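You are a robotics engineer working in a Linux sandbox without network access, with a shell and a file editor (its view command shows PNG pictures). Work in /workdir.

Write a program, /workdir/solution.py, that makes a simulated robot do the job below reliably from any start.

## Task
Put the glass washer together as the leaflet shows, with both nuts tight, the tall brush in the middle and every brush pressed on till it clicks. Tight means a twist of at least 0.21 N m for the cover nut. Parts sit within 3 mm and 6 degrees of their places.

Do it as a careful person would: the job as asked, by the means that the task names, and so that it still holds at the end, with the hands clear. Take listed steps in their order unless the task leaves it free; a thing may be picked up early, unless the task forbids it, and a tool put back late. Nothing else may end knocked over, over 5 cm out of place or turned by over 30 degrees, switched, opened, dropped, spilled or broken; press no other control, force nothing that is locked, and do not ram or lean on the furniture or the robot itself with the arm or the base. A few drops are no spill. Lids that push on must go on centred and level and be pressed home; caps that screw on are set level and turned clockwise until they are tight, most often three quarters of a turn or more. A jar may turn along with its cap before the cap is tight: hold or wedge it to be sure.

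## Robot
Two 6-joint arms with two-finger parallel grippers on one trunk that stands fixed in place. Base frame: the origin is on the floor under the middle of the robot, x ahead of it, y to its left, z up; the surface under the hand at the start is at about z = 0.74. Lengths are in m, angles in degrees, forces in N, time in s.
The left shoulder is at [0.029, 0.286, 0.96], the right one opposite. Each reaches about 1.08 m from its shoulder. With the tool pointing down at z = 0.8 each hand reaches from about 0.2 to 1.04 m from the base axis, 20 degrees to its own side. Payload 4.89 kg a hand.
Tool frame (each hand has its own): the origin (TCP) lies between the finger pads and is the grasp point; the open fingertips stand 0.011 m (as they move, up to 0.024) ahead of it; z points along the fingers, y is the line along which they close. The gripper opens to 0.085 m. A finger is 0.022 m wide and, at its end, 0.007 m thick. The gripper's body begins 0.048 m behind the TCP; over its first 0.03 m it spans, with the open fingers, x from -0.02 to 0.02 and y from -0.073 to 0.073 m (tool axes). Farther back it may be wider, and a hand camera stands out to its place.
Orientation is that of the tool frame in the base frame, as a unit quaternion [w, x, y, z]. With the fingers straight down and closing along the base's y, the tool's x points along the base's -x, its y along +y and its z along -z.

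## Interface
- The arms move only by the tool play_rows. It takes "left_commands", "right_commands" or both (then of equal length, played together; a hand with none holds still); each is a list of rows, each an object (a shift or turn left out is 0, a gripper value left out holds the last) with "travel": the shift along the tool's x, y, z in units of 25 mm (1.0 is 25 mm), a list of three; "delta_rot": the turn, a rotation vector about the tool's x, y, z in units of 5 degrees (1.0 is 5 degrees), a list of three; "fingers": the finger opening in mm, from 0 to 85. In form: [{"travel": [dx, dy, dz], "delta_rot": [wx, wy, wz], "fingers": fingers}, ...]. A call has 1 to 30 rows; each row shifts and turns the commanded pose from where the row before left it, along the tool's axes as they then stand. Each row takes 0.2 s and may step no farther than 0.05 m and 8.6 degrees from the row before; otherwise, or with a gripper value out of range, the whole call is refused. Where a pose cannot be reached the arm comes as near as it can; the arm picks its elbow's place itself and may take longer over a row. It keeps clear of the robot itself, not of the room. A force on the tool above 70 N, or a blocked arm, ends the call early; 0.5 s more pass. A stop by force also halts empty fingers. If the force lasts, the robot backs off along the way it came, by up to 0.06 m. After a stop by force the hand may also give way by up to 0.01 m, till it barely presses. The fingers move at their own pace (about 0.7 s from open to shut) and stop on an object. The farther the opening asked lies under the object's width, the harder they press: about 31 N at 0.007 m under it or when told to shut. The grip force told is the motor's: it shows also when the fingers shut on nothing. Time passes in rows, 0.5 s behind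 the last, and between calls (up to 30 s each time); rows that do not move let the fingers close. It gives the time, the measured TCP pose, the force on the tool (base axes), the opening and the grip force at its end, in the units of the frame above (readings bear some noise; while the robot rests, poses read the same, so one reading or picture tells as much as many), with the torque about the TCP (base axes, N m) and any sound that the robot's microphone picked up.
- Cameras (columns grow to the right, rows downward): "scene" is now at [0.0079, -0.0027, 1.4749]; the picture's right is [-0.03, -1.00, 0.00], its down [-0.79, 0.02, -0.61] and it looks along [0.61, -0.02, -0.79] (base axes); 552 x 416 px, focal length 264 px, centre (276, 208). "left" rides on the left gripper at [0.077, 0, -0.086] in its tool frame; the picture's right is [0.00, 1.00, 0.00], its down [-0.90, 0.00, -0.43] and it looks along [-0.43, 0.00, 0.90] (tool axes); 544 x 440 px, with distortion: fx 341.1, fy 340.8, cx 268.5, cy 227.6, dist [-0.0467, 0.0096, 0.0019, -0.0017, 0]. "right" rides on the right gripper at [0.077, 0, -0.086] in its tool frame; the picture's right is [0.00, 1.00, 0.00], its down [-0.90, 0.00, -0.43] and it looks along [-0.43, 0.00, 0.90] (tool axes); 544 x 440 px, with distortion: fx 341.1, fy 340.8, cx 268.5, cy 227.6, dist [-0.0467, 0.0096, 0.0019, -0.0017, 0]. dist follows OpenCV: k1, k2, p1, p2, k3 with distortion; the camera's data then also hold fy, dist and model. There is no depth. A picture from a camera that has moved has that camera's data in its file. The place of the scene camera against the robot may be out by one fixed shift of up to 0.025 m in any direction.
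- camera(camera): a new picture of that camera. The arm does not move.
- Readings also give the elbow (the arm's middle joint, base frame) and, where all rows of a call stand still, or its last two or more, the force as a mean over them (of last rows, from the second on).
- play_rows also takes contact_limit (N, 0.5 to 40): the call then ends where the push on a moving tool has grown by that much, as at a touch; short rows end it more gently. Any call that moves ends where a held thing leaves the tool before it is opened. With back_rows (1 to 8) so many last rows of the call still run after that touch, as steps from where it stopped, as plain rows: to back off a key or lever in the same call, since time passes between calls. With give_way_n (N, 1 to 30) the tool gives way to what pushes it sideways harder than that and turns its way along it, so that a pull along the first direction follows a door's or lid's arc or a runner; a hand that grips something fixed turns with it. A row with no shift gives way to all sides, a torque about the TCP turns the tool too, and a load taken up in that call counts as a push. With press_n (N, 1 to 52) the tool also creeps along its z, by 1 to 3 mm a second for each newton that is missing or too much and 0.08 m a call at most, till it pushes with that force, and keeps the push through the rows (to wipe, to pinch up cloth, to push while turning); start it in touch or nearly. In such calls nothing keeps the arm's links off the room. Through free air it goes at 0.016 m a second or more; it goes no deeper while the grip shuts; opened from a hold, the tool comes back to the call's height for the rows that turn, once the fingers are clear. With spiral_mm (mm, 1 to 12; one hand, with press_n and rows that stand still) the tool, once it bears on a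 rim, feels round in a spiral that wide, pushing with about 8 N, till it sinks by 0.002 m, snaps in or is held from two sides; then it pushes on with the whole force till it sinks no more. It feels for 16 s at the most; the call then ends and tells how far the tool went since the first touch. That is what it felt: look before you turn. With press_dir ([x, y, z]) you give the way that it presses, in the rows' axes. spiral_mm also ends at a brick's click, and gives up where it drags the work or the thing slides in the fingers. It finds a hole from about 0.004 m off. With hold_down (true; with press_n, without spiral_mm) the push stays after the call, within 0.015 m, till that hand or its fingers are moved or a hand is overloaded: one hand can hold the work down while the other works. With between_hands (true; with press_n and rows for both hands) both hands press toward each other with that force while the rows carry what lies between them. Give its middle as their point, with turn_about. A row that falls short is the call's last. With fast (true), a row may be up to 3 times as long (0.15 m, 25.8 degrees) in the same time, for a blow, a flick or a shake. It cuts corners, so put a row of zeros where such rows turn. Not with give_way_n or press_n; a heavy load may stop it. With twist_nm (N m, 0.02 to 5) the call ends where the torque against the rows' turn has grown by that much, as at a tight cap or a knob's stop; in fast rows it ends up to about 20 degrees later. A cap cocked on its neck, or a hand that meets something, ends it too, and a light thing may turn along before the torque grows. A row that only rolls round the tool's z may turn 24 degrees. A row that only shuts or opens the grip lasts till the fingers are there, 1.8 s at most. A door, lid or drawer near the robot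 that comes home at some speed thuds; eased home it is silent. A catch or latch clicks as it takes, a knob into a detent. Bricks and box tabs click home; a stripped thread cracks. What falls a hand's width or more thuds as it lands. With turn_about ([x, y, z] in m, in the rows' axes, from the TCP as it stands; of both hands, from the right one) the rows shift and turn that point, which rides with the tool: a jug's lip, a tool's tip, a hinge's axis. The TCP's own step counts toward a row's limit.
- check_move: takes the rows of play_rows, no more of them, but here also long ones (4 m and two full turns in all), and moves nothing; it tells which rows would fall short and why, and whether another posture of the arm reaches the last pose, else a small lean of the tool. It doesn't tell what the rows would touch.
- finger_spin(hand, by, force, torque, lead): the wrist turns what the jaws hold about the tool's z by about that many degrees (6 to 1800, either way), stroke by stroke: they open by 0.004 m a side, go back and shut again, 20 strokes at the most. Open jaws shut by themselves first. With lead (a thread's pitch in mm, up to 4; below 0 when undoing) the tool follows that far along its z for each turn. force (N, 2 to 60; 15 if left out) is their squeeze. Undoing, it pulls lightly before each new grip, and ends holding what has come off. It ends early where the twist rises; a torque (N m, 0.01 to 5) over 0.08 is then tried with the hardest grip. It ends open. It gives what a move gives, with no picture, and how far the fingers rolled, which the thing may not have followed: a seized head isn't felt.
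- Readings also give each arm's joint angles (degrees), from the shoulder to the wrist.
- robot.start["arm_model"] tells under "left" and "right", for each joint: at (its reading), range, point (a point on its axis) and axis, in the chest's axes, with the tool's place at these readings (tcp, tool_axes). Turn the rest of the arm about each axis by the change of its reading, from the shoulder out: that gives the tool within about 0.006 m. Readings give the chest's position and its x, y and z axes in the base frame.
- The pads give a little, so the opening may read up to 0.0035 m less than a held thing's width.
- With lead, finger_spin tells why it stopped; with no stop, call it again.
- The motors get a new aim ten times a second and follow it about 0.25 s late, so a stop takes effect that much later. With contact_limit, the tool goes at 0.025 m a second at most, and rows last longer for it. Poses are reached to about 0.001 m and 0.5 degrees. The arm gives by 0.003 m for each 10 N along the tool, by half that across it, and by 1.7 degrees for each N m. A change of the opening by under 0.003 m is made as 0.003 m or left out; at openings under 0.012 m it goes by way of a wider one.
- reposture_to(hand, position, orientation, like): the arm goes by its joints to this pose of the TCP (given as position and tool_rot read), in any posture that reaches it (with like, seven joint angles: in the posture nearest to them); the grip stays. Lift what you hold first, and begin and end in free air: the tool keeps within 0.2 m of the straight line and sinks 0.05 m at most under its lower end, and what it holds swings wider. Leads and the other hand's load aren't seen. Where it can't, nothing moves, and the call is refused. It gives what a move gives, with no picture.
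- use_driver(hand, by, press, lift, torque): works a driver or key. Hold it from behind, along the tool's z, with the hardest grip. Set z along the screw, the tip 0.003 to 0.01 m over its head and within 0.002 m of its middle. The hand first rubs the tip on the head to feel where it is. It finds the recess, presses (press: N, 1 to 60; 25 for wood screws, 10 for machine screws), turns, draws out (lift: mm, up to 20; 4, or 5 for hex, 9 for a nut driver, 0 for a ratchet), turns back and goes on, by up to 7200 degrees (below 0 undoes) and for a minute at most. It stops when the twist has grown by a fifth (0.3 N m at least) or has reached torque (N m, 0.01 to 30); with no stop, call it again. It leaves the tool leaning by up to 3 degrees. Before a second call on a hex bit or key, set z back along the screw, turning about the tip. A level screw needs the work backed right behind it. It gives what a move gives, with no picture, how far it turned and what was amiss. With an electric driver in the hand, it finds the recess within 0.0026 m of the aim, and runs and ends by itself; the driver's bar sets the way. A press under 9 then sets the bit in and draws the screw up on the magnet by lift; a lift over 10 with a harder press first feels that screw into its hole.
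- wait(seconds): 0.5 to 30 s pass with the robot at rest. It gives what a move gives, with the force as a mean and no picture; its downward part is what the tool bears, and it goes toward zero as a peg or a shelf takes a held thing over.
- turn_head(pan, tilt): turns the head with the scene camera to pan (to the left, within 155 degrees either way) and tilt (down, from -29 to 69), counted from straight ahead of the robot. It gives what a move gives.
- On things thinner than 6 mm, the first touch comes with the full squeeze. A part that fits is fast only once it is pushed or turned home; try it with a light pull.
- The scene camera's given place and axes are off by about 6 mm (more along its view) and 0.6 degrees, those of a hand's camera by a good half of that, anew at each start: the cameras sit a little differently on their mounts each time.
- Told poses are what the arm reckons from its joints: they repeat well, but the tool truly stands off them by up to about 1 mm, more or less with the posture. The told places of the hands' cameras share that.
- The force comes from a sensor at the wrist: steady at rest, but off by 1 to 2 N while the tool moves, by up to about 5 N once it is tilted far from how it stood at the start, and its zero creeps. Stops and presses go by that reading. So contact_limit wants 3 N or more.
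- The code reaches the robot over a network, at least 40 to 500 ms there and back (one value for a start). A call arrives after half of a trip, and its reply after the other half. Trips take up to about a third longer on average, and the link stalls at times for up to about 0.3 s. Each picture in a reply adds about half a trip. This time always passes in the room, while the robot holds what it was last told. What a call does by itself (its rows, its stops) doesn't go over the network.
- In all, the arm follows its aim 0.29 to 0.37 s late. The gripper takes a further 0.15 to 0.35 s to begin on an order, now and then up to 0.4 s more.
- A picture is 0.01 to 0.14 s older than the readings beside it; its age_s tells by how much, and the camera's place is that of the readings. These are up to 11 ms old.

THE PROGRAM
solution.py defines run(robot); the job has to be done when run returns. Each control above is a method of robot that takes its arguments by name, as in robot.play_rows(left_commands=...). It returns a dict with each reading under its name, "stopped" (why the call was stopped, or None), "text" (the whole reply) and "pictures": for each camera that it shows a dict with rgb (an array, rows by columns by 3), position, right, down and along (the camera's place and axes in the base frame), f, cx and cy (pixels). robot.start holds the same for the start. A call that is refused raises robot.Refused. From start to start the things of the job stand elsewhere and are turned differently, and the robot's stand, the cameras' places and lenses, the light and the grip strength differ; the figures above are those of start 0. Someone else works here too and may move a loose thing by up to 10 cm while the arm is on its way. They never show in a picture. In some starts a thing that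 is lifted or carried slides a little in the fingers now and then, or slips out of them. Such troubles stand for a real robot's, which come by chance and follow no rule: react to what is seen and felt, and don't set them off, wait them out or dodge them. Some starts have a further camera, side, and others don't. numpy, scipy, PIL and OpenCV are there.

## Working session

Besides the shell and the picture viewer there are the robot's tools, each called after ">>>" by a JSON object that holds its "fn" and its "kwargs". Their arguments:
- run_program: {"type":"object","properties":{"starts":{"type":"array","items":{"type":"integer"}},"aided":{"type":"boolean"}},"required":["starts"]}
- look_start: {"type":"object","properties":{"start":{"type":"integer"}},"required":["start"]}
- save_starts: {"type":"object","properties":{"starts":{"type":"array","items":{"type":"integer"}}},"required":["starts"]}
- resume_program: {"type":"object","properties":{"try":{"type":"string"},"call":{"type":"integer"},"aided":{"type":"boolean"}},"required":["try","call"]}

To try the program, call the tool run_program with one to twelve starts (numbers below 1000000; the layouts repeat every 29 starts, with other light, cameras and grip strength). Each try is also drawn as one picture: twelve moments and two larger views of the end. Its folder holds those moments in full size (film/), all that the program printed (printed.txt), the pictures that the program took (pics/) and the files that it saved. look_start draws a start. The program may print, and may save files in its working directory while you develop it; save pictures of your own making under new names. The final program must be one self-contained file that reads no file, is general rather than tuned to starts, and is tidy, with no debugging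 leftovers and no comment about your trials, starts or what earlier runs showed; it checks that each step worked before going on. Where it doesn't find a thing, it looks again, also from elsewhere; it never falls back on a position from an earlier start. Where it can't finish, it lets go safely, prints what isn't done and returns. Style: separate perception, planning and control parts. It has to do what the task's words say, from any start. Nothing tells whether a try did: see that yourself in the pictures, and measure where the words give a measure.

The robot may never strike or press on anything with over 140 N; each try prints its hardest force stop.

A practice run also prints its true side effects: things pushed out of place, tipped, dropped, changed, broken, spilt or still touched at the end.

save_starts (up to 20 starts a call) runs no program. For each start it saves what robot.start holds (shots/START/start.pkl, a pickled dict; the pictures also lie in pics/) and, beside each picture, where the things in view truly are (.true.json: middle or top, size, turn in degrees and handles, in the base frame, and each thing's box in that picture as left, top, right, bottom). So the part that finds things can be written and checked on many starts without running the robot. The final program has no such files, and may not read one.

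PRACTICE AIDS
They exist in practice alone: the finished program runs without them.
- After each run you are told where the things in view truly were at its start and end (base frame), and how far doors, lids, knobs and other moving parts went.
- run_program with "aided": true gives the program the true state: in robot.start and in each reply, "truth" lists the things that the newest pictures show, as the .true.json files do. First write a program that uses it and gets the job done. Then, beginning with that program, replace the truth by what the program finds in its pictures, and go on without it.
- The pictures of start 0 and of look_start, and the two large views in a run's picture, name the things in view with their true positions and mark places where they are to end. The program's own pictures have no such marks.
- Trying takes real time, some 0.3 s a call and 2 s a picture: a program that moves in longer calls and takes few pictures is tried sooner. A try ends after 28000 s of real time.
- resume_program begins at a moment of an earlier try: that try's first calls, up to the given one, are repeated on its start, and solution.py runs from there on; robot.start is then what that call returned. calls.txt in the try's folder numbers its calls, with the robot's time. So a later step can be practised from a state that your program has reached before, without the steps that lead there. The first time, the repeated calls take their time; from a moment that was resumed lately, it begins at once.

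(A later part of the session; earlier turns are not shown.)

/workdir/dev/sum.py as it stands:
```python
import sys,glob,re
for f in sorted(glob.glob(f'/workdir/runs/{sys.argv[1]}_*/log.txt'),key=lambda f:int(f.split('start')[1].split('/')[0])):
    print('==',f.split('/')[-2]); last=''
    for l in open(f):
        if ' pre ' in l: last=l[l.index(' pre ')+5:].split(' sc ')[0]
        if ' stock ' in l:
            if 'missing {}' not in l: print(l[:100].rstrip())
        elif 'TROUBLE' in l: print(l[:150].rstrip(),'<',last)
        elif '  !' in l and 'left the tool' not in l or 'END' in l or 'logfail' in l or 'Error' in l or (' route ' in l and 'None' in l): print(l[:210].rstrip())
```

>>> {"fn": "run_program", "kwargs": {"starts": [3,9,10,11,12,14,15,16,17,18,19,28], "aided": true}}

```text
start 3: the program ran to its end; ended at 1198 s after 544 calls; force stops 0; side effects: none; picture: runs/018_start3/film.png
truly, at the start (base frame, m): glass washer base middle [0.561, 0.066, 0.767], turned -89.0 degrees; brush gear middle [0.448, 0.268, 0.769], turned 52.0 degrees; brush gear middle [0.44, 0.429, 0.769], turned 92.0 degrees; brush gear middle [0.614, -0.177, 0.769], turned -164.0 degrees; brush gear middle [0.404, 0.03, 0.769], turned 156.0 degrees; brush gear middle [0.695, -0.342, 0.769], turned 47.0 degrees; gear cover middle [0.678, 0.277, 0.753], turned -89.0 degrees; tall brush middle [0.471, -0.143, 0.766], turned -114.0 degrees; short brush middle [0.532, -0.376, 0.766], turned -144.0 degrees; short brush middle [0.721, -0.231, 0.766], turned -176.0 degrees; short brush middle [0.743, 0.465, 0.766], turned -167.0 degrees; short brush middle [0.566, 0.504, 0.766], turned 88.0 degrees; cover nut middle [0.757, -0.045, 0.749], turned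 179.0 degrees; cover nut middle [0.659, -0.101, 0.749], turned -101.0 degrees; leaflet middle [0.917, 0.126, 0.873], turned -87.0 degrees
truly, at the end (base frame, m): glass washer base middle [0.56, 0.066, 0.767], turned -89.0 degrees; brush gear middle [0.56, 0.066, 0.789], turned 52.0 degrees; brush gear middle [0.511, 0.015, 0.789], turned -174.0 degrees; brush gear middle [0.611, 0.017, 0.789], turned 33.0 degrees; gear cover middle [0.56, 0.065, 0.785], turned -89.0 degrees; tall brush middle [0.56, 0.066, 0.878], turned -89.0 degrees; short brush middle [0.611, 0.017, 0.858], turned -104.0 degrees; short brush middle [0.511, 0.015, 0.858], turned -59.0 degrees; short brush middle [0.608, 0.116, 0.858], turned 107.0 degrees; short brush middle [0.51, 0.114, 0.858], turned 74.0 degrees; cover nut middle [0.562, -0.009, 0.785], turned -123.0 degrees

start 9: the program ran to its end; ended at 2183 s after 744 calls; force stops 0; side effects: none; picture: runs/018_start9/film.png
truly, at the start (base frame, m): glass washer base middle [0.446, 0.037, 0.767], turned -88.0 degrees; brush gear middle [0.327, 0.206, 0.769], turned 6.0 degrees; brush gear middle [0.3, 0.315, 0.769], turned -100.0 degrees; brush gear middle [0.423, -0.148, 0.769], turned 150.0 degrees; brush gear middle [0.298, -0.186, 0.769], turned -124.0 degrees; brush gear middle [0.575, -0.264, 0.769], turned 26.0 degrees; gear cover middle [0.582, 0.273, 0.753], turned -82.0 degrees; tall brush middle [0.532, -0.128, 0.766], turned -171.0 degrees; short brush middle [0.453, -0.373, 0.766], turned -57.0 degrees; short brush middle [0.451, -0.256, 0.766], turned 158.0 degrees; short brush middle [0.628, 0.459, 0.766], turned 78.0 degrees; short brush middle [0.47, 0.459, 0.766], turned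 116.0 degrees; cover nut middle [0.669, -0.165, 0.749], turned 45.0 degrees; cover nut middle [0.659, 0.055, 0.749], turned -97.0 degrees; leaflet middle [0.825, 0.161, 0.873], turned -93.0 degrees
truly, at the end (base frame, m): glass washer base middle [0.446, 0.037, 0.767], turned -88.0 degrees; brush gear middle [0.446, 0.037, 0.789], turned 6.0 degrees; brush gear middle [0.398, -0.014, 0.789], turned 170.0 degrees; brush gear middle [0.394, 0.085, 0.789], turned 135.0 degrees; brush gear middle [0.494, 0.088, 0.789], turned -110.0 degrees; brush gear middle [0.497, -0.011, 0.789], turned 11.0 degrees; gear cover middle [0.445, 0.037, 0.785], turned -88.0 degrees; tall brush middle [0.535, -0.134, 0.766], turned -79.0 degrees; short brush middle [0.453, -0.373, 0.766], turned -57.0 degrees; short brush middle [0.451, -0.256, 0.766], turned 158.0 degrees; short brush middle [0.628, 0.459, 0.766], turned 78.0 degrees; short brush middle [0.47, 0.459, 0.766], turned 116.0 degrees; cover nut middle [0.448, -0.038, 0.785], turned 23.0 degrees; cover nut middle [0.443, 0.112, 0.786], turned 150.0 degrees
Gave up because nut 2 does not get tight on the cover. Not done: nut 2, the tall brush, short brush 1, short brush 2, short brush 3, short brush 4.

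start 10: the program ran to its end; ended at 1253 s after 604 calls; force stops 0; side effects: none; picture: runs/018_start10/film.png
truly, at the start (base frame, m): glass washer base middle [0.447, -0.075, 0.767], turned -97.0 degrees; brush gear middle [0.377, 0.113, 0.769], turned 14.0 degrees; brush gear middle [0.662, -0.255, 0.769], turned 166.0 degrees; gear cover middle [0.533, 0.196, 0.753], turned -91.0 degrees; tall brush middle [0.649, -0.422, 0.766], turned -31.0 degrees; short brush middle [0.64, 0.4, 0.766], turned -118.0 degrees; short brush middle [0.43, 0.407, 0.766], turned 168.0 degrees; cover nut middle [0.588, -0.044, 0.749], turned -90.0 degrees; cover nut middle [0.673, 0.008, 0.749], turned 22.0 degrees; leaflet middle [0.824, 0.029, 0.873], turned -84.0 degrees
truly, at the end (base frame, m): glass washer base middle [0.446, -0.075, 0.767], turned -97.0 degrees; brush gear middle [0.49, -0.129, 0.789], turned -4.0 degrees; brush gear middle [0.501, -0.031, 0.789], turned -179.0 degrees; brush gear middle [0.446, -0.075, 0.789], turned -178.0 degrees; brush gear middle [0.391, -0.119, 0.789], turned -138.0 degrees; gear cover middle [0.446, -0.074, 0.785], turned -96.0 degrees; tall brush middle [0.446, -0.075, 0.878], turned -90.0 degrees; short brush middle [0.391, -0.119, 0.858], turned -75.0 degrees; short brush middle [0.501, -0.031, 0.858], turned -75.0 degrees; short brush middle [0.403, -0.02, 0.858], turned 36.0 degrees; short brush middle [0.49, -0.129, 0.858], turned 59.0 degrees; cover nut middle [0.438, -0.149, 0.785], turned -112.0 degrees

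start 11: the program ran to its end; ended at 1711 s after 828 calls; force stops 0; side effects: none; picture: runs/018_start11/film.png
truly, at the start (base frame, m): glass washer base middle [0.515, -0.013, 0.767], turned -156.0 degrees; brush gear middle [0.309, 0.131, 0.769], turned 138.0 degrees; brush gear middle [0.331, 0.257, 0.769], turned 28.0 degrees; brush gear middle [0.309, -0.065, 0.769], turned -83.0 degrees; brush gear middle [0.421, -0.256, 0.769], turned 85.0 degrees; brush gear middle [0.323, -0.277, 0.769], turned 2.0 degrees; gear cover middle [0.582, 0.221, 0.753], turned -88.0 degrees; tall brush middle [0.538, -0.495, 0.766], turned -78.0 degrees; short brush middle [0.376, -0.491, 0.766], turned -70.0 degrees; short brush middle [0.447, -0.356, 0.766], turned -170.0 degrees; short brush middle [0.774, 0.345, 0.766], turned 65.0 degrees; short brush middle [0.526, 0.414, 0.766], turned 75.0 degrees; cover nut middle [0.561, -0.341, 0.749], turned -106.0 degrees; cover nut middle [0.633, -0.337, 0.749], turned -61.0 degrees; leaflet middle [0.817, -0.027, 0.873], turned -97.0 degrees
truly, at the end (base frame, m): glass washer base middle [0.514, -0.015, 0.767], turned -156.0 degrees; brush gear middle [0.449, 0.011, 0.789], turned 28.0 degrees; brush gear middle [0.488, -0.08, 0.789], turned -37.0 degrees; brush gear middle [0.54, 0.051, 0.789], turned 112.0 degrees; brush gear middle [0.579, -0.041, 0.789], turned 2.0 degrees; gear cover middle [0.515, -0.015, 0.785], turned 23.0 degrees; tall brush middle [0.514, -0.015, 0.878], turned -85.0 degrees; short brush middle [0.449, 0.011, 0.858], turned -89.0 degrees; short brush middle [0.579, -0.041, 0.858], turned -146.0 degrees; short brush middle [0.54, 0.051, 0.858], turned 135.0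 degrees; short brush middle [0.488, -0.08, 0.858], turned 134.0 degrees; cover nut middle [0.445, -0.045, 0.785], turned -175.0 degrees; cover nut middle [0.582, 0.015, 0.785], turned -123.0 degrees

start 12: the program ran to its end; ended at 1317 s after 561 calls; force stops 0; side effects: none; picture: runs/018_start12/film.png
truly, at the start (base frame, m): glass washer base middle [0.538, -0.161, 0.767], turned 7.0 degrees; brush gear middle [0.28, 0.154, 0.769], turned -79.0 degrees; brush gear middle [0.282, 0.022, 0.769], turned 179.0 degrees; brush gear middle [0.747, -0.286, 0.769], turned -25.0 degrees; brush gear middle [0.563, -0.472, 0.769], turned 175.0 degrees; brush gear middle [0.366, -0.397, 0.769], turned -123.0 degrees; gear cover middle [0.479, 0.061, 0.753], turned -88.0 degrees; tall brush middle [0.55, -0.556, 0.766], turned 132.0 degrees; short brush middle [0.42, -0.554, 0.766], turned 160.0 degrees; short brush middle [0.492, -0.388, 0.766], turned 174.0 degrees; short brush middle [0.639, 0.215, 0.766], turned 79.0 degrees; short brush middle [0.379, 0.274, 0.766], turned -137.0 degrees; cover nut middle [0.641, 0.019, 0.749], turned 130.0 degrees; cover nut middle [0.596, -0.332, 0.749], turned -14.0 degrees; leaflet middle [0.821, 0.001, 0.873], turned -98.0 degrees
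truly, at the end (base frame, m): glass washer base middle [0.537, -0.161, 0.767], turned 7.0 degrees; brush gear middle [0.482, -0.117, 0.789], turned -92.0 degrees; brush gear middle [0.592, -0.204, 0.789], turned 164.0 degrees; brush gear middle [0.494, -0.215, 0.789], turned -9.0 degrees; brush gear middle [0.58, -0.105, 0.789], turned 176.0 degrees; gear cover middle [0.537, -0.159, 0.785], turned 7.0 degrees; tall brush middle [0.537, -0.16, 0.878], turned -90.0 degrees; short brush middle [0.482, -0.117, 0.858], turned -113.0 degrees; short brush middle [0.494, -0.215, 0.858], turned -70.0 degrees; short brush middle [0.58, -0.105, 0.858], turned 119.0 degrees; short brush middle [0.592, -0.204, 0.858], turned 75.0 degrees; cover nut middle [0.612, -0.152, 0.785], turned 51.0 degrees; cover nut middle [0.463, -0.17, 0.785], turned -98.0 degrees

start 14: the program ran to its end; ended at 1367 s after 685 calls; force stops 0; side effects: none; picture: runs/018_start14/film.png
truly, at the start (base frame, m): glass washer base middle [0.488, 0.054, 0.767], turned 86.0 degrees; brush gear middle [0.549, 0.207, 0.769], turned -2.0 degrees; brush gear middle [0.535, 0.346, 0.769], turned 166.0 degrees; brush gear middle [0.684, -0.384, 0.769], turned -160.0 degrees; brush gear middle [0.733, 0.068, 0.769], turned -130.0 degrees; brush gear middle [0.4, -0.243, 0.769], turned -122.0 degrees; gear cover middle [0.726, 0.267, 0.753], turned -96.0 degrees; tall brush middle [0.802, -0.125, 0.766], turned -90.0 degrees; short brush middle [0.526, -0.357, 0.766], turned -59.0 degrees; short brush middle [0.601, -0.148, 0.766], turned -11.0 degrees; short brush middle [0.739, 0.438, 0.766], turned -99.0 degrees; short brush middle [0.56, 0.508, 0.766], turned -48.0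 degrees; cover nut middle [0.633, 0.049, 0.749], turned -114.0 degrees; cover nut middle [0.728, -0.147, 0.749], turned -15.0 degrees; leaflet middle [0.954, 0.096, 0.873], turned -89.0 degrees
truly, at the end (base frame, m): glass washer base middle [0.488, 0.054, 0.767], turned 86.0 degrees; brush gear middle [0.488, 0.054, 0.789], turned -2.0 degrees; brush gear middle [0.534, 0.001, 0.789], turned 150.0 degrees; brush gear middle [0.541, 0.1, 0.789], turned -144.0 degrees; brush gear middle [0.435, 0.008, 0.789], turned -106.0 degrees; gear cover middle [0.489, 0.054, 0.785], turned -94.0 degrees; tall brush middle [0.488, 0.054, 0.878], turned -91.0 degrees; short brush middle [0.435, 0.008, 0.858], turned -75.0 degrees; short brush middle [0.541, 0.1, 0.858], turned -76.0 degrees; short brush middle [0.442, 0.107, 0.858], turned 75.0 degrees; short brush middle [0.534, 0.001, 0.858], turned 72.0 degrees; cover nut middle [0.483, -0.02, 0.785], turned -121.0 degrees

start 15: the program ran to its end; ended at 1388 s after 738 calls; force stops 0; side effects: none; picture: runs/018_start15/film.png
truly, at the start (base frame, m): glass washer base middle [0.46, 0.0, 0.767], turned -90.0 degrees; brush gear middle [0.318, 0.173, 0.769], turned -171.0 degrees; brush gear middle [0.288, 0.278, 0.769], turned 51.0 degrees; brush gear middle [0.587, -0.458, 0.769], turned 72.0 degrees; brush gear middle [0.55, -0.308, 0.769], turned 152.0 degrees; brush gear middle [0.664, -0.259, 0.769], turned -95.0 degrees; gear cover middle [0.567, 0.223, 0.753], turned -94.0 degrees; tall brush middle [0.402, -0.182, 0.818], turned -136.0 degrees; short brush middle [0.419, -0.335, 0.766], turned -170.0 degrees; short brush middle [0.518, -0.176, 0.766], turned -48.0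 degrees; short brush middle [0.533, 0.448, 0.766], turned -76.0 degrees; short brush middle [0.361, 0.424, 0.766], turned -22.0 degrees; cover nut middle [0.618, 0.079, 0.749], turned 80.0 degrees; cover nut middle [0.673, -0.095, 0.749], turned -10.0 degrees; leaflet middle [0.789, 0.166, 0.873], turned -89.0 degrees
truly, at the end (base frame, m): glass washer base middle [0.459, 0.001, 0.767], turned -90.0 degrees; brush gear middle [0.508, -0.048, 0.789], turned 173.0 degrees; brush gear middle [0.41, -0.048, 0.789], turned -54.0 degrees; brush gear middle [0.459, 0.002, 0.789], turned 151.0 degrees; brush gear middle [0.509, 0.05, 0.789], turned -81.0 degrees; gear cover middle [0.46, 0.002, 0.785], turned -90.0 degrees; tall brush middle [0.459, 0.002, 0.878], turned -121.0 degrees; short brush middle [0.41, 0.051, 0.858], turned -104.0 degrees; short brush middle [0.41, -0.048, 0.858], turned -75.0 degrees; short brush middle [0.509, 0.05, 0.858], turned 94.0 degrees; short brush middle [0.508, -0.048, 0.858], turned 75.0 degrees; cover nut middle [0.459, -0.074, 0.785], turned 59.0 degrees

start 16: the program ran to its end; ended at 1144 s after 540 calls; force stops 0; side effects: none; picture: runs/018_start16/film.png
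truly, at the start (base frame, m): glass washer base middle [0.603, 0.0, 0.767], turned -6.0 degrees; brush gear middle [0.562, -0.164, 0.769], turned -177.0 degrees; brush gear middle [0.461, -0.36, 0.769], turned 69.0 degrees; gear cover middle [0.67, 0.225, 0.753], turned -87.0 degrees; tall brush middle [0.837, -0.181, 0.766], turned 8.0 degrees; short brush middle [0.66, -0.369, 0.766], turned -44.0 degrees; short brush middle [0.677, -0.165, 0.766], turned 36.0 degrees; short brush middle [0.679, 0.385, 0.766], turned -146.0 degrees; short brush middle [0.505, 0.472, 0.766], turned 32.0 degrees; cover nut middle [0.788, -0.326, 0.749], turned -103.0 degrees; cover nut middle [0.751, 0.009, 0.749], turned -173.0 degrees; leaflet middle [0.901, 0.129, 0.873], turned -86.0 degrees
truly, at the end (base frame, m): glass washer base middle [0.603, 0.0, 0.767], turned -6.0 degrees; brush gear middle [0.559, 0.055, 0.789], turned 130.0 degrees; brush gear middle [0.548, -0.044, 0.789], turned 3.0 degrees; brush gear middle [0.603, 0.001, 0.789], turned -178.0 degrees; brush gear middle [0.658, 0.044, 0.789], turned -162.0 degrees; brush gear middle [0.647, -0.054, 0.789], turned 39.0 degrees; gear cover middle [0.603, 0.001, 0.785], turned -6.0 degrees; tall brush middle [0.603, 0.001, 0.878], turned -90.0 degrees; short brush middle [0.658, 0.044, 0.858], turned -74.0 degrees; short brush middle [0.559, 0.055, 0.858], turned -120.0 degrees; short brush middle [0.548, -0.044, 0.858], turned 105.0 degrees; short brush middle [0.647, -0.054, 0.858], turned 60.0 degrees; cover nut middle [0.678, -0.008, 0.785], turned -64.0 degrees; cover nut middle [0.528, 0.008, 0.785], turned -141.0 degrees

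start 17: the program ran to its end; ended at 1153 s after 537 calls; force stops 0; side effects: none; picture: runs/018_start17/film.png
truly, at the start (base frame, m): glass washer base middle [0.443, 0.225, 0.767], turned 104.0 degrees; brush gear middle [0.724, 0.093, 0.769], turned 72.0 degrees; brush gear middle [0.447, 0.458, 0.769], turned -149.0 degrees; brush gear middle [0.492, 0.015, 0.769], turned -138.0 degrees; brush gear middle [0.611, 0.086, 0.769], turned 92.0 degrees; brush gear middle [0.556, -0.286, 0.769], turned 93.0 degrees; gear cover middle [0.67, 0.275, 0.753], turned -87.0 degrees; tall brush middle [0.711, -0.296, 0.766], turned 150.0 degrees; short brush middle [0.424, -0.249, 0.766], turned 138.0 degrees; short brush middle [0.735, -0.103, 0.766], turned 155.0 degrees; short brush middle [0.648, 0.426, 0.766], turned -39.0 degrees; short brush middle [0.605, 0.556, 0.766], turned 16.0 degrees; cover nut middle [0.609, -0.122, 0.749], turned -54.0 degrees; cover nut middle [0.635, -0.185, 0.749], turned 83.0 degrees; leaflet middle [0.922, 0.101, 0.873], turned -87.0 degrees
truly, at the end (base frame, m): glass washer base middle [0.442, 0.224, 0.767], turned 104.0 degrees; brush gear middle [0.383, 0.26, 0.789], turned 73.0 degrees; brush gear middle [0.503, 0.188, 0.789], turned -150.0 degrees; brush gear middle [0.407, 0.164, 0.789], turned 123.0 degrees; gear cover middle [0.442, 0.224, 0.785], turned -76.0 degrees; tall brush middle [0.442, 0.224, 0.878], turned -85.0 degrees; short brush middle [0.407, 0.164, 0.858], turned -26.0 degrees; short brush middle [0.479, 0.284, 0.858], turned -60.0 degrees; short brush middle [0.383, 0.26, 0.858], turned 87.0 degrees; short brush middle [0.503, 0.188, 0.858], turned 90.0 degrees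; cover nut middle [0.46, 0.152, 0.785], turned -65.0 degrees; cover nut middle [0.424, 0.297, 0.785], turned 71.0 degrees

start 18: the program ran to its end; ended at 1449 s after 563 calls; force stops 0; side effects: none; picture: runs/018_start18/film.png
truly, at the start (base frame, m): glass washer base middle [0.46, -0.1, 0.767], turned -90.0 degrees; brush gear middle [0.628, 0.397, 0.769], turned 20.0 degrees; brush gear middle [0.773, -0.388, 0.769], turned 92.0 degrees; brush gear middle [0.422, -0.346, 0.769], turned 113.0 degrees; gear cover middle [0.547, 0.113, 0.753], turned -86.0 degrees; tall brush middle [0.528, -0.413, 0.766], turned -97.0 degrees; short brush middle [0.425, -0.486, 0.766], turned -78.0 degrees; short brush middle [0.624, -0.183, 0.766], turned 115.0 degrees; short brush middle [0.557, 0.277, 0.766], turned -148.0 degrees; cover nut middle [0.637, -0.394, 0.749], turned -25.0 degrees; leaflet middle [0.82, -0.057, 0.873], turned -81.0 degrees
truly, at the end (base frame, m): glass washer base middle [0.459, -0.1, 0.767], turned -90.0 degrees; brush gear middle [0.509, -0.15, 0.789], turned 5.0 degrees; brush gear middle [0.51, -0.051, 0.789], turned -139.0 degrees; brush gear middle [0.41, -0.15, 0.789], turned 107.0 degrees; brush gear middle [0.46, -0.1, 0.789], turned -159.0 degrees; gear cover middle [0.461, -0.1, 0.785], turned -90.0 degrees; tall brush middle [0.46, -0.1, 0.878], turned -95.0 degrees; short brush middle [0.509, -0.15, 0.858], turned -105.0 degrees; short brush middle [0.51, -0.051, 0.858], turned -76.0 degrees; short brush middle [0.41, -0.051, 0.858], turned 86.0 degrees; short brush middle [0.41, -0.15, 0.858], turned 105.0 degrees; cover nut middle [0.459, -0.175, 0.785], turned -43.0 degrees

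start 19: the program ran to its end; ended at 1112 s after 507 calls; force stops 0; side effects: none; picture: runs/018_start19/film.png
truly, at the start (base frame, m): glass washer base middle [0.416, -0.065, 0.767], turned -79.0 degrees; brush gear middle [0.589, -0.131, 0.769], turned 108.0 degrees; brush gear middle [0.565, -0.377, 0.769], turned -99.0 degrees; gear cover middle [0.538, 0.211, 0.753], turned -100.0 degrees; tall brush middle [0.704, -0.382, 0.766], turned 74.0 degrees; short brush middle [0.722, -0.246, 0.766], turned 166.0 degrees; short brush middle [0.564, 0.371, 0.798], turned -103.0 degrees; cover nut middle [0.574, -0.031, 0.749], turned 140.0 degrees; cover nut middle [0.672, -0.012, 0.749], turned -1.0 degrees; leaflet middle [0.826, 0.082, 0.873], turned -87.0 degrees
truly, at the end (base frame, m): glass washer base middle [0.415, -0.065, 0.767], turned -79.0 degrees; brush gear middle [0.357, -0.027, 0.789], turned -29.0 degrees; brush gear middle [0.474, -0.104, 0.789], turned -117.0 degrees; brush gear middle [0.376, -0.124, 0.789], turned 168.0 degrees; gear cover middle [0.416, -0.066, 0.785], turned -79.0 degrees; tall brush middle [0.415, -0.066, 0.878], turned -95.0 degrees; short brush middle [0.357, -0.027, 0.858], turned -90.0 degrees; short brush middle [0.454, -0.008, 0.858], turned -59.0 degrees; short brush middle [0.376, -0.124, 0.858], turned -73.0 degrees; short brush middle [0.474, -0.104, 0.858], turned 76.0 degrees; cover nut middle [0.43, -0.139, 0.785], turned 47.0 degrees; cover nut middle [0.4, 0.008, 0.785], turned -22.0 degrees

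start 28: the program ran to its end; ended at 805 s after 429 calls; force stops 0; side effects: none; picture: runs/018_start28/film.png
truly, at the start (base frame, m): glass washer base middle [0.447, -0.1, 0.767], turned -86.0 degrees; brush gear middle [0.645, -0.029, 0.769], turned 93.0 degrees; brush gear middle [0.667, -0.304, 0.769], turned 101.0 degrees; brush gear middle [0.412, -0.261, 0.769], turned 85.0 degrees; gear cover middle [0.517, 0.148, 0.753], turned 0.0 degrees; tall brush middle [0.336, -0.566, 0.766], turned -108.0 degrees; short brush middle [0.498, -0.514, 0.766], turned -137.0 degrees; short brush middle [0.484, -0.385, 0.766], turned 20.0 degrees; short brush middle [0.635, 0.333, 0.766], turned -149.0 degrees; cover nut middle [0.319, -0.365, 0.749], turned 19.0 degrees; cover nut middle [0.667, -0.209, 0.749], turned 78.0 degrees; leaflet middle [0.817, 0.015, 0.873], turned -91.0 degrees
truly, at the end (base frame, m): glass washer base middle [0.447, -0.1, 0.767], turned -86.0 degrees; brush gear middle [0.493, -0.048, 0.789], turned 108.0 degrees; brush gear middle [0.447, -0.101, 0.789], turned 28.0 degrees; brush gear middle [0.401, -0.153, 0.789], turned 131.0 degrees; brush gear middle [0.394, -0.054, 0.789], turned 135.0 degrees; brush gear middle [0.499, -0.147, 0.789], turned 69.0 degrees; gear cover middle [0.448, -0.102, 0.785], turned -86.0 degrees; tall brush middle [0.336, -0.566, 0.766], turned -108.0 degrees; short brush middle [0.498, -0.514, 0.766], turned -137.0 degrees; short brush middle [0.484, -0.385, 0.766], turned 20.0 degrees; short brush middle [0.635, 0.333, 0.766], turned -149.0 degrees; short brush middle [0.402, 0.383, 0.766], turned -108.0 degrees; cover nut middle [0.319, -0.365, 0.749], turned 19.0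 degrees; cover nut middle [0.451, -0.175, 0.785], turned 52.0 degrees
Gave up because the nut was not gripped. Not done: nut 2, the tall brush, short brush 1, short brush 2, short brush 3, short brush 4.
```

```bash
cd /workdir; python dev/sum.py 018
```

```text
== 018_start3
[1022 c429 p72] TROUBLE the short brush does not sit in the fingers as it should < R short brush [0.72, -0.231, 0.766] moved [-0.   0.1]
[1197 c544 p93] END todo [] real 990 cpu 75
== 018_start9
[212 c142 p33]   ! check right hand would fall short: row 11, 12 (row 11: the arm would meet the other arm; short by 0.028 m and 1.0 degrees; no clear posture reaches the last pose from here; it does with the t
[212 c142 p33]   route right 19.2s [0.41, 0.03, 0.92, 14.95] None [0.3, 0.31, 0.84, 0.0, 0.0, 0.0]
[212 c142 p33] TROUBLE the right hand finds no clear way < R gear [0.298, -0.186, 0.769] moved [ 0.2 -0.1]
[278 c177 p42]   ! check right hand would fall short: row 17, 18 (row 17: the arm would meet the other arm; short by 0.057 m and 4.0 degrees; another posture of the arm reaches the last pose)
[278 c177 p42]   route right 33.0s [0.4, -0.62, 1.1, 0.0] None [0.3, 0.31, 0.84, -60.0, 0.0, 0.0]
[278 c177 p42] TROUBLE the right hand finds no clear way < R gear [0.298, -0.186, 0.769] moved [ 0.2 -0.1]
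[378 c233 p59]   ! check right hand would fall short: row 17, 18 (row 17: the arm would meet the other arm; short by 0.009 m and 1.0 degrees; no clear posture reaches the last pose from here; it does with the t
[378 c233 p59]   route right 34.4s [0.4, -0.62, 1.1, 0.04] None [0.3, 0.31, 0.84, 60.0, 0.0, 0.0]
[378 c233 p59] TROUBLE the right hand finds no clear way < R gear [0.298, -0.186, 0.769] moved [ 0.2 -0.1]
[609 c350 p85] TROUBLE nut 1 is not in its place < L nut [0.659, 0.055, 0.748] moved [-0.4  0.2]
[923 c439 p101] TROUBLE the nut is not between the fingers as it should be < R nut [0.46, -0.112, 0.748] moved [ 1.2 -1.1]
[983 c482 p112] TROUBLE the nut is not between the fingers as it should be < R nut [0.461, -0.112, 0.748] moved [ 1.8 -2. ]
[1412 c591 p133] TROUBLE nut 2 does not get tight on the cover < R nut [0.459, -0.11, 0.748] moved [-0.7  1.5]
[1800 c669 p145] TROUBLE nut 2 does not get tight on the cover < R nut [0.459, -0.11, 0.748] moved [-0.7  1.5]
[2171 c737 p155] TROUBLE nut 2 does not get tight on the cover < R nut [0.459, -0.11, 0.748] moved [-0.7  1.5]
[2182 c744 p155] END todo ['nut 2', 'the tall brush', 'short brush 1', 'short brush 2', 'short brush 3', 'short brush 4'] real 1754 cpu 208
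== 018_start10
[1044 c454 p75] TROUBLE the short brush is not between the fingers as it should be < L short brush [0.641, 0.4, 0.766] moved [ 0.6 -0.1]
[1106 c499 p87] TROUBLE the short brush is not between the fingers as it should be < L short brush [0.648, 0.396, 0.766] moved [ 0.3 -0.7]
[1252 c604 p111] END todo [] real 992 cpu 80
== 018_start11
[245 c156 p35] TROUBLE the right hand did not get there: stopped in row 5 (right hand): the held thing left the tool; the commanded pose is now the me < R gear [0.42, -0.254, 0.769] moved [0.4 0.8]
[351 c223 p50] TROUBLE the left hand did not get there: stopped in row 2 (left hand): the held thing left the tool; the commanded pose is now the meas < L cover [0.583, 0.222, 0.753] moved [-0.   0.3]
[716 c334 p69] TROUBLE the nut was not gripped < R nut [0.633, -0.336, 0.748] moved [0.5 0.5]
[1202 c503 p95] TROUBLE the right hand did not get there: stopped in row 8 (right hand): the held thing left the tool; the commanded pose is now the m < R short brush [0.446, -0.356, 0.766] moved [ 1.2 -0.5]
[1505 c665 p123] TROUBLE the base is not where it was < L short brush [0.774, 0.346, 0.766] moved [-0.5 -0.4]
[1562 c707 p135] TROUBLE the base is not where it was < L short brush [0.774, 0.346, 0.766] moved [-0.5 -0.4]
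[1649 c779 p157] TROUBLE the base is not where it was < L short brush [0.774, 0.346, 0.766] moved [-0.5 -0.4]
[1710 c828 p170] END todo [] real 1265 cpu 120
== 018_start12
[333 c201 p42] TROUBLE the nut is not where it was seen < R nut [0.595, -0.332, 0.748] moved [0. 0.]
[1317 c561 p89] END todo [] real 1066 cpu 100
== 018_start14
[133 c92 p23] TROUBLE the left hand did not get there: stopped in row 8 (left hand): the held thing left the tool; the commanded pose is now the measu < L gear [0.733, 0.068, 0.769] moved [-0.   0.3]
[206 c150 p37] TROUBLE the gear is not where it was seen < L gear [0.513, 0.348, 0.769] moved [-22.6   2.8]
[1029 c461 p86] TROUBLE the brush was not handed over < L short brush [0.56, 0.508, 0.766] moved [0.2 0.4]
[1242 c598 p110] TROUBLE the short brush does not sit in the fingers as it should < R short brush [0.645, 0.006, 0.766] moved [ 0.4 -0.5]
[1366 c685 p126] END todo [] real 1087 cpu 106
== 018_start15
[252 c195 p49]   ! check right hand would fall short: row 11, 12 (row 11: the arm would meet the other arm; short by 0.008 m and 0.0 degrees; no clear posture reaches the last pose from here; it does with the t
[252 c195 p49]   route right 20.8s [0.43, 0.01, 0.92, -15.04] None [0.29, 0.28, 0.84, 0.0, 0.0, 0.0]
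[252 c195 p49] TROUBLE the right hand finds no clear way < R gear [0.587, -0.457, 0.769] moved [0.2 0.5]
[314 c230 p58]   ! check right hand would fall short: row 16, 17 (row 16: the arm would meet the other arm; short by 0.042 m and 3.0 degrees; no clear posture reaches the last pose from here; it does with the t
[314 c230 p58]   route right 32.1s [0.4, -0.62, 1.1, -0.04] None [0.29, 0.28, 0.84, -60.0, 0.0, 0.0]
[314 c230 p58] TROUBLE the right hand finds no clear way < R gear [0.587, -0.457, 0.769] moved [0.2 0.5]
[406 c286 p75]   ! check right hand would fall short: row 17 (row 17: the arm would meet the other arm; short by 0.028 m and 2.0 degrees; no clear posture reaches the last pose from here; it does with the tool
[406 c286 p75]   route right 31.1s [0.4, -0.62, 1.1, -0.04] None [0.29, 0.28, 0.84, 60.0, 0.0, 0.0]
[406 c286 p75] TROUBLE the right hand finds no clear way < R gear [0.587, -0.457, 0.769] moved [0.2 0.5]
[991 c472 p105] TROUBLE the tall brush is not where it was seen < R tall brush [0.402, -0.182, 0.818] moved [-0.7 -0.9]
[1279 c656 p137] TROUBLE the short brush is not between the fingers as it should be < L short brush [0.532, 0.45, 0.766] moved [-0.1  0.8]
[1388 c738 p153] END todo [] real 1156 cpu 193
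== 018_start16
[1143 c540 p95] END todo [] real 931 cpu 77
== 018_start17
[981 c419 p70] TROUBLE the right hand did not get there: stopped in row 19 (right hand): the held thing left the tool; the commanded pose is now the m < R short brush [0.425, -0.249, 0.766] moved [ 0.5 -0.3]
[1152 c537 p92] END todo [] real 940 cpu 61
== 018_start18
[126 c65 p18] TROUBLE the gear is not where it was seen < L gear [0.345, 0.138, 0.769] moved [10.4  3.8]
[1302 c482 p86] TROUBLE the left hand did not get there: stopped in row 13 (left hand): the held thing left the tool; the commanded pose is now the me < L short brush [0.558, 0.278, 0.766] moved [0.2 0.1]
[1448 c563 p102] END todo [] real 1087 cpu 87
== 018_start19
[100 c64 p18] TROUBLE the gear is not where it was seen < L gear [0.33, 0.133, 0.769] moved [ 4.4 -3.4]
[1111 c507 p88] END todo [] real 890 cpu 68
== 018_start28
[533 c234 p46]   ! check left hand would fall short: row 17, 18, 19 (row 17: the arm would meet the other arm; short by 0.015 m and 0.0 degrees; no clear posture reaches the last pose from here; it does with th
[533 c235 p46]   ! check left hand would fall short: row 17, 18, 19 (row 17: the arm would meet the other arm; short by 0.046 m and 0.0 degrees; no clear posture reaches the last pose from here; it does with th
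[533 c236 p46]   ! check left hand would fall short: row 17, 18, 19, 20 (row 17: the arm would meet the other arm; short by 0.023 m and 0.0 degrees; no clear posture reaches the last pose from here; it does wit
[533 c237 p46]   ! check left hand would fall short: row 19, 20, 21 (row 19: the arm would meet the other arm; short by 0.009 m and 0.0 degrees; no clear posture reaches the last pose from here; it does with th
[533 c237 p46] TROUBLE the left hand finds no clear way < R nut [0.666, -0.209, 0.748] moved [-0.8  0.8]
[588 c275 p56]   ! check left hand would fall short: row 2 (row 2: the arm would meet the other arm; short by 0.017 m and 0.0 degrees; no clear posture reaches the last pose from here; it does with the tool tur
[588 c275 p56] TROUBLE the nut was not gripped < L nut [0.319, -0.366, 0.748] moved [0.5 0.2]
[671 c338 p74]   ! check left hand would fall short: row 2 (row 2: the arm would meet the other arm; short by 0.011 m and 0.0 degrees; no clear posture reaches the last pose from here; it does with the tool tur
[671 c338 p74] TROUBLE the nut was not gripped < L nut [0.32, -0.365, 0.748] moved [0.6 0.6]
[736 c383 p86]   ! check left hand would fall short: row 2 (row 2: the arm would meet the other arm; short by 0.015 m and 0.0 degrees; no clear posture reaches the last pose from here; it does with the tool tur
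[736 c383 p86] TROUBLE the nut was not gripped < L nut [0.319, -0.366, 0.748] moved [-0.1  0.2]
[791 c422 p96]   ! check left hand would fall short: row 2 (row 2: the arm would meet the other arm; short by 0.007 m and 0.0 degrees; no clear posture reaches the last pose from here; it does with the tool tur
[791 c422 p96] TROUBLE the nut was not gripped < L nut [0.319, -0.365, 0.748] moved [0.5 1.4]
[804 c429 p96] END todo ['nut 2', 'the tall brush', 'short brush 1', 'short brush 2', 'short brush 3', 'short brush 4'] real 636 cpu 71
```

```bash
cd /workdir && ls src dev && wc -l src/* && cat src/p0_head.py src/p1_geometry.py src/p1b_shapes.py
```

```text
dev:
build.py
cam0.py
collect.py
colstat.py
dump.py
fit0.py
he0_L.npy
he0_R.npy
hooks.py
layouts.pkl
layouts.py
lib.py
meas.py
sheet.py
stats.py
sum.py
t_c.py
t_c2.py
t_cal.py
t_cal2.py
t_cal3.py
t_g.py
t_held.py
t_paint.py
t_paint2.py
t_plan.py
t_survey.py
t_survey2.py
tmp_view.py
x_reach.py
xlib.py

src:
p0_head.py
p1_geometry.py
p1b_shapes.py
p2_perception.py
p2b_search.py
p3_planning.py
p4_control.py
p5_job.py
   26 src/p0_head.py
  110 src/p1_geometry.py
  181 src/p1b_shapes.py
  265 src/p2_perception.py
  115 src/p2b_search.py
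  375 src/p3_planning.py
  172 src/p4_control.py
  398 src/p5_job.py
 1642 total
"""Assembles the five-brush glass washer as its leaflet shows.

Order of work: five gears, the cover, both nuts, the tall brush, the four short brushes.
Everything is found with the two hand cameras. The file has these parts:

    geometry    poses, and the shapes of the parts and of the hand
    perception  pictures in, places of things out
    planning    which hand, which grip, which way
    control     the robot's calls
    job         the steps, their checks and their retries

Lengths are in metres, angles in degrees, forces in newtons.
"""
import re
from collections import Counter
from contextlib import suppress
from dataclasses import dataclass, field, replace
from functools import cache, cached_property
from itertools import product

import cv2
import numpy as np
from scipy import ndimage
from scipy.spatial import ConvexHull, cKDTree
from scipy.spatial.transform import Rotation


# ======================================================================================
# Geometry
# ======================================================================================

SIDES = {"left": 1, "right": -1}
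FINGERS_DOWN = np.diag([-1.0, 1.0, -1.0])
CAMERA_PLACE = np.array([0.077, 0.0, -0.086])    # in the tool's frame
CAMERA_AXIS = np.array([-0.431, 0.0, 0.902])
OPEN = 0.085


def turn(axis, degrees):
    """The rotation matrix about the axis "x", "y" or "z"."""
    c, s = np.cos(np.radians(degrees)), np.sin(np.radians(degrees))
    return np.array({"x": [[1, 0, 0], [0, c, -s], [0, s, c]],
                     "y": [[c, 0, s], [0, 1, 0], [-s, 0, c]],
                     "z": [[c, -s, 0], [s, c, 0], [0, 0, 1]]}[axis], dtype=float)


def swung(start, end):
    """The least rotation that turns one direction into another."""
    return Rotation.align_vectors([end], [start])[0].as_matrix()


def wrap(angle, period=360.0):
    return (angle + period / 2) % period - period / 2


def heading(vector):
    return float(np.degrees(np.arctan2(vector[1], vector[0])))


def unit(vector):
    return np.asarray(vector, float) / np.linalg.norm(vector, axis=-1, keepdims=True)


@dataclass
class Frame:
    """A place and its axes (the columns of a matrix)."""
    origin: np.ndarray
    axes: np.ndarray = field(default_factory=lambda: np.eye(3))

    def __post_init__(self):
        self.origin = np.array(self.origin, float)

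    def __call__(self, points):
        return np.asarray(points, float) @ self.axes.T + self.origin

    def __matmul__(self, other):
        return Frame(self(other.origin), self.axes @ other.axes)

    @property
    def inverse(self):
        return Frame(-self.origin @ self.axes, self.axes.T)

    @property
    def yaw(self):
        return heading(self.axes[:, 0])

    @property
    def tilt(self):
        return float(np.degrees(np.arccos(np.clip(self.axes[2, 2], -1, 1))))

    def nudged(self, step):
        """Shifted by step[:3] along its own axes and turned by the rotation vector step[3:]."""
        return self @ Frame(step[:3], Rotation.from_rotvec(step[3:]).as_matrix())


def upright(x, y, z, yaw=0.0):
    return Frame([x, y, z], turn("z", yaw))


def pose(position, yaw=0.0, pitch=0.0, roll=0.0):
    """A tool pose. All angles 0: fingers down, camera toward the robot. Yaw counts whole turns."""
    return np.array([*position, yaw, pitch, roll], float)


def tool_frame(tool_pose):
    yaw, pitch, roll = tool_pose[3:]
    return Frame(tool_pose[:3], turn("z", yaw) @ turn("y", -pitch) @ turn("x", roll) @ FINGERS_DOWN)


def pose_of(frame, near_yaw):
    yaw, pitch, roll = Rotation.from_matrix(frame.axes @ FINGERS_DOWN).as_euler("ZYX", degrees=True)
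    return pose(frame.origin, near_yaw + wrap(yaw - near_yaw), -pitch, roll)


def raised(tool_pose, height):
    return tool_pose + np.array([0, 0, height, 0, 0, 0])


def at_height(tool_pose, z):
    return raised(tool_pose, z - tool_pose[2])


def advanced(tool_pose, distance):
    """The pose moved along the fingers."""
    return pose(tool_frame(tool_pose)([0, 0, distance]), *tool_pose[3:])


def alike(poses, other):
    """Whether poses are much the same as the other one."""
    return np.linalg.norm((poses - other) / [0.04, 0.04, 0.04, 50, 10, 10], axis=-1) < 1


def viewing_pose(target, distance, yaw=0.0, pitch=0.0):
    """The tool pose at which the hand camera looks at the target from that distance."""
    axes = tool_frame(pose([0, 0, 0], yaw, pitch)).axes
    return pose(np.asarray(target) - axes @ (CAMERA_AXIS * distance + CAMERA_PLACE), yaw, pitch)


# --------------------------------------------------------------------------------------
# Shapes. A part's frame has its origin under its middle and z pointing up through it.
# --------------------------------------------------------------------------------------

def circle(radius, z=0.0, centre=(0.0, 0.0), count=32):
    angles = np.linspace(0, 2 * np.pi, count, endpoint=False)
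    return np.c_[centre[0] + radius * np.cos(angles), centre[1] + radius * np.sin(angles),
                 np.full(count, z)]


def revolved(*profile, centre=(0.0, 0.0)):
    """A convex solid from (radius, z) pairs."""
    return np.vstack([circle(radius, z, centre) for radius, z in profile])


def box(xs, ys, zs):
    return np.array(list(product(xs, ys, zs)), float)


def rounded_slab(half_width, radius, bottom, top, bevel):
    inner = half_width - radius
    ring = revolved((radius - bevel, bottom), (radius, bottom + bevel),
                    (radius, top - bevel), (radius - bevel, top))
    return ring + np.c_[np.where(ring[:, :2] >= 0, inner, -inner), np.zeros(len(ring))]


def surface_points(solids, spacing=0.004):
    """Points spread evenly over the surfaces of convex solids."""
    points = []
    for solid in solids:
        for a, b, c in solid[ConvexHull(solid, qhull_options="QJ").simplices]:
            longest = np.linalg.norm([b - a, c - a, c - b], axis=1).max()
            u, v = np.meshgrid(*2 * [np.linspace(0, 1, int(longest / spacing) + 2)])
            keep = u + v <= 1 + 1e-9
            points.append(a + np.outer(u[keep], b - a) + np.outer(v[keep], c - a))
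    points = np.vstack(points)
    return points[np.unique(np.round(points / spacing), axis=0, return_index=True)[1]]


@dataclass(eq=False)
class Shape:
    name: str
    paint: str
    solids: list                # convex pieces that make up the whole of it
    faces: list                 # convex pieces whose outline shows in its paint
    rough: float = 0.0          # how ragged that outline is
    holes: tuple = ()           # (x, y, radius), in the top of the first face
    screens: tuple = ()         # convex pieces that hide the outline

    @cached_property
    def points(self):
        return surface_points(self.solids)

    @cached_property
    def height(self):
        return max(solid[:, 2].max() for solid in self.solids)


@dataclass(eq=False)
class Thing:
    shape: Shape
    frame: Frame
    score: float = 0.0          # the share of its outline that the pictures bear out
    seen: float = 0.0           # how much outline they show, in whole outlines

    def shows(self, score, seen):
        return self.score > score and self.seen > seen

    @property
    def middle(self):
        return self.frame([0, 0, self.shape.height / 2])

    @property
    def lies(self):
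        return abs(self.frame.tilt - 90) < 45

    @property
    def points(self):
        return self.frame(self.shape.points)

    @property
    def solids(self):
        return [self.frame(solid) for solid in self.shape.solids]


TABLE = 0.74
PINS = [(0.0, 0.0), *product((-0.0496, 0.0496), repeat=2)]
STUDS = [(-0.075, 0.0), (0.075, 0.0)]
BRUSH_RADIUS = 0.026


def gear_shape():
    solids = [revolved((0.0365, 0), (0.0365, 0.010)), revolved((0.009, 0.010), (0.009, 0.040)),
              revolved((0.0055, 0.040), (0.0055, 0.058))]
    return Shape("gear", "cream", solids, [circle(0.035, 0.010, count=48)], rough=0.002)


def cover_shape():
    plate = box((-0.09, 0.09), (-0.09, 0.09), (0, 0.005))
    ribs = [box((-0.02, 0.02), (y - 0.006, y + 0.006), (0.005, 0.026)) for y in (-0.07, 0.07)]
    holes = [(*pin, 0.01025) for pin in PINS] + [(*stud, 0.005) for stud in STUDS]
    return Shape("cover", "teal", [plate, *ribs], [plate], holes=tuple(holes))


def nut_shape():
    body = revolved((0.0142, 0.004), (0.0142, 0.016), (0.0132, 0.017))
    return Shape("nut", "yellow", [body, revolved((0.009, 0), (0.009, 0.004))], [body], rough=0.0004)


def brush_shape(name, length):
    bristles = revolved((0.0255, 0.016), (0.0265, 0.020), (0.0265, length - 0.020),
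                        (0.023, length - 0.008), (0.013, length))
    hub = [revolved((0.018, 0), (0.018, 0.004)), revolved((0.012, 0.004), (0.012, 0.016))]
    return Shape(name, "black", [bristles, *hub], [bristles, *hub], rough=0.0012)


def leaflet_shape():
    sheet = np.array([[x, y, z] for y in (-0.21, 0.21) for x, z in ((0, 0), (0.135, 0.265))])
    stand = np.vstack([sheet, [[0.193, -0.21, 0], [0.193, 0.21, 0]]])
    return Shape("leaflet", "paper", [stand], [sheet], rough=0.0025)


GEAR, COVER, NUT, LEAFLET = gear_shape(), cover_shape(), nut_shape(), leaflet_shape()
TALL_BRUSH, SHORT_BRUSH = brush_shape("tall brush", 0.155), brush_shape("short brush", 0.115)
BRUSHES = (TALL_BRUSH, SHORT_BRUSH)
LIFTED_GEAR = replace(GEAR, faces=[circle(0.0357, 0.0095, count=48)])   # the flanks of its teeth are lit


@dataclass(eq=False)
class Seat:
    """Where a part belongs, in the base's frame."""
    shape: Shape
    name: str
    frame: Frame


SEATS = [*(Seat(GEAR, f"gear {n}", upright(*pin, 0.020)) for n, pin in enumerate(PINS, 1)),
         Seat(COVER, "the cover", upright(0, 0, 0.032)),
         *(Seat(NUT, f"nut {n}", upright(*stud, 0.036)) for n, stud in enumerate(STUDS, 1)),
         Seat(TALL_BRUSH, "the tall brush", upright(*PINS[0], 0.060)),
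         *(Seat(SHORT_BRUSH, f"short brush {n}", upright(*pin, 0.060)) for n, pin in enumerate(PINS[1:], 1))]


@cache
def washer_shape(*seats):
    """The base with parts on these seats."""
    body = rounded_slab(0.095, 0.020, 0.006, 0.020, 0.0015)
    studs = [revolved((0.004, 0.020), (0.004, 0.053), centre=stud) for stud in STUDS]
    parts = [Thing(seat.shape, seat.frame) for seat in seats]
    plates = [part.solids[0] for part in parts if part.shape is COVER]
    screens = [solid for part in parts if part.shape is not COVER for solid in part.solids]
    solids = [body, *studs, *(solid for part in parts for solid in part.solids)]
    return Shape("washer", "teal", solids, [body, *plates], screens=tuple(screens))


def fingertip(gap):
    """How far the fingertips stand ahead of the tool's origin."""
    return 0.024 - 0.013 * ((gap - 0.010) / 0.075) ** 2


def finger_solids(gap):
    inner, tip = gap / 2, fingertip(gap)
    pad = [(inner, tip), (inner + 0.008, tip), (inner + 0.015, tip - 0.022),
           (inner + 0.017, tip - 0.042), (inner, tip - 0.042)]
    links = [(inner, tip - 0.040), (inner + 0.030, tip - 0.043), (inner + 0.034, tip - 0.052),
             (0.071, -0.075), (0.071, -0.095), (0.010, -0.095)]
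    return [np.array([[x, side * y, z] for y, z in section for x in (-half, half)])
            for side in (-1, 1) for section, half in ((pad, 0.011), (links, 0.015))]


PALM = box((-0.02, 0.02), (-0.04, 0.04), (-0.048, -0.115))
WRIST = [revolved((0.025, -0.08), (0.04, -0.11), (0.045, -0.30)),
         box((0.0, 0.105), (-0.024, 0.024), (-0.086, -0.14)),
         box((-0.066, 0.0), (-0.024, 0.024), (-0.091, -0.14))]


@cache
def hand_points(gap):
    return np.vstack([surface_points(finger_solids(gap)), surface_points([PALM, *WRIST], 0.010)])
```

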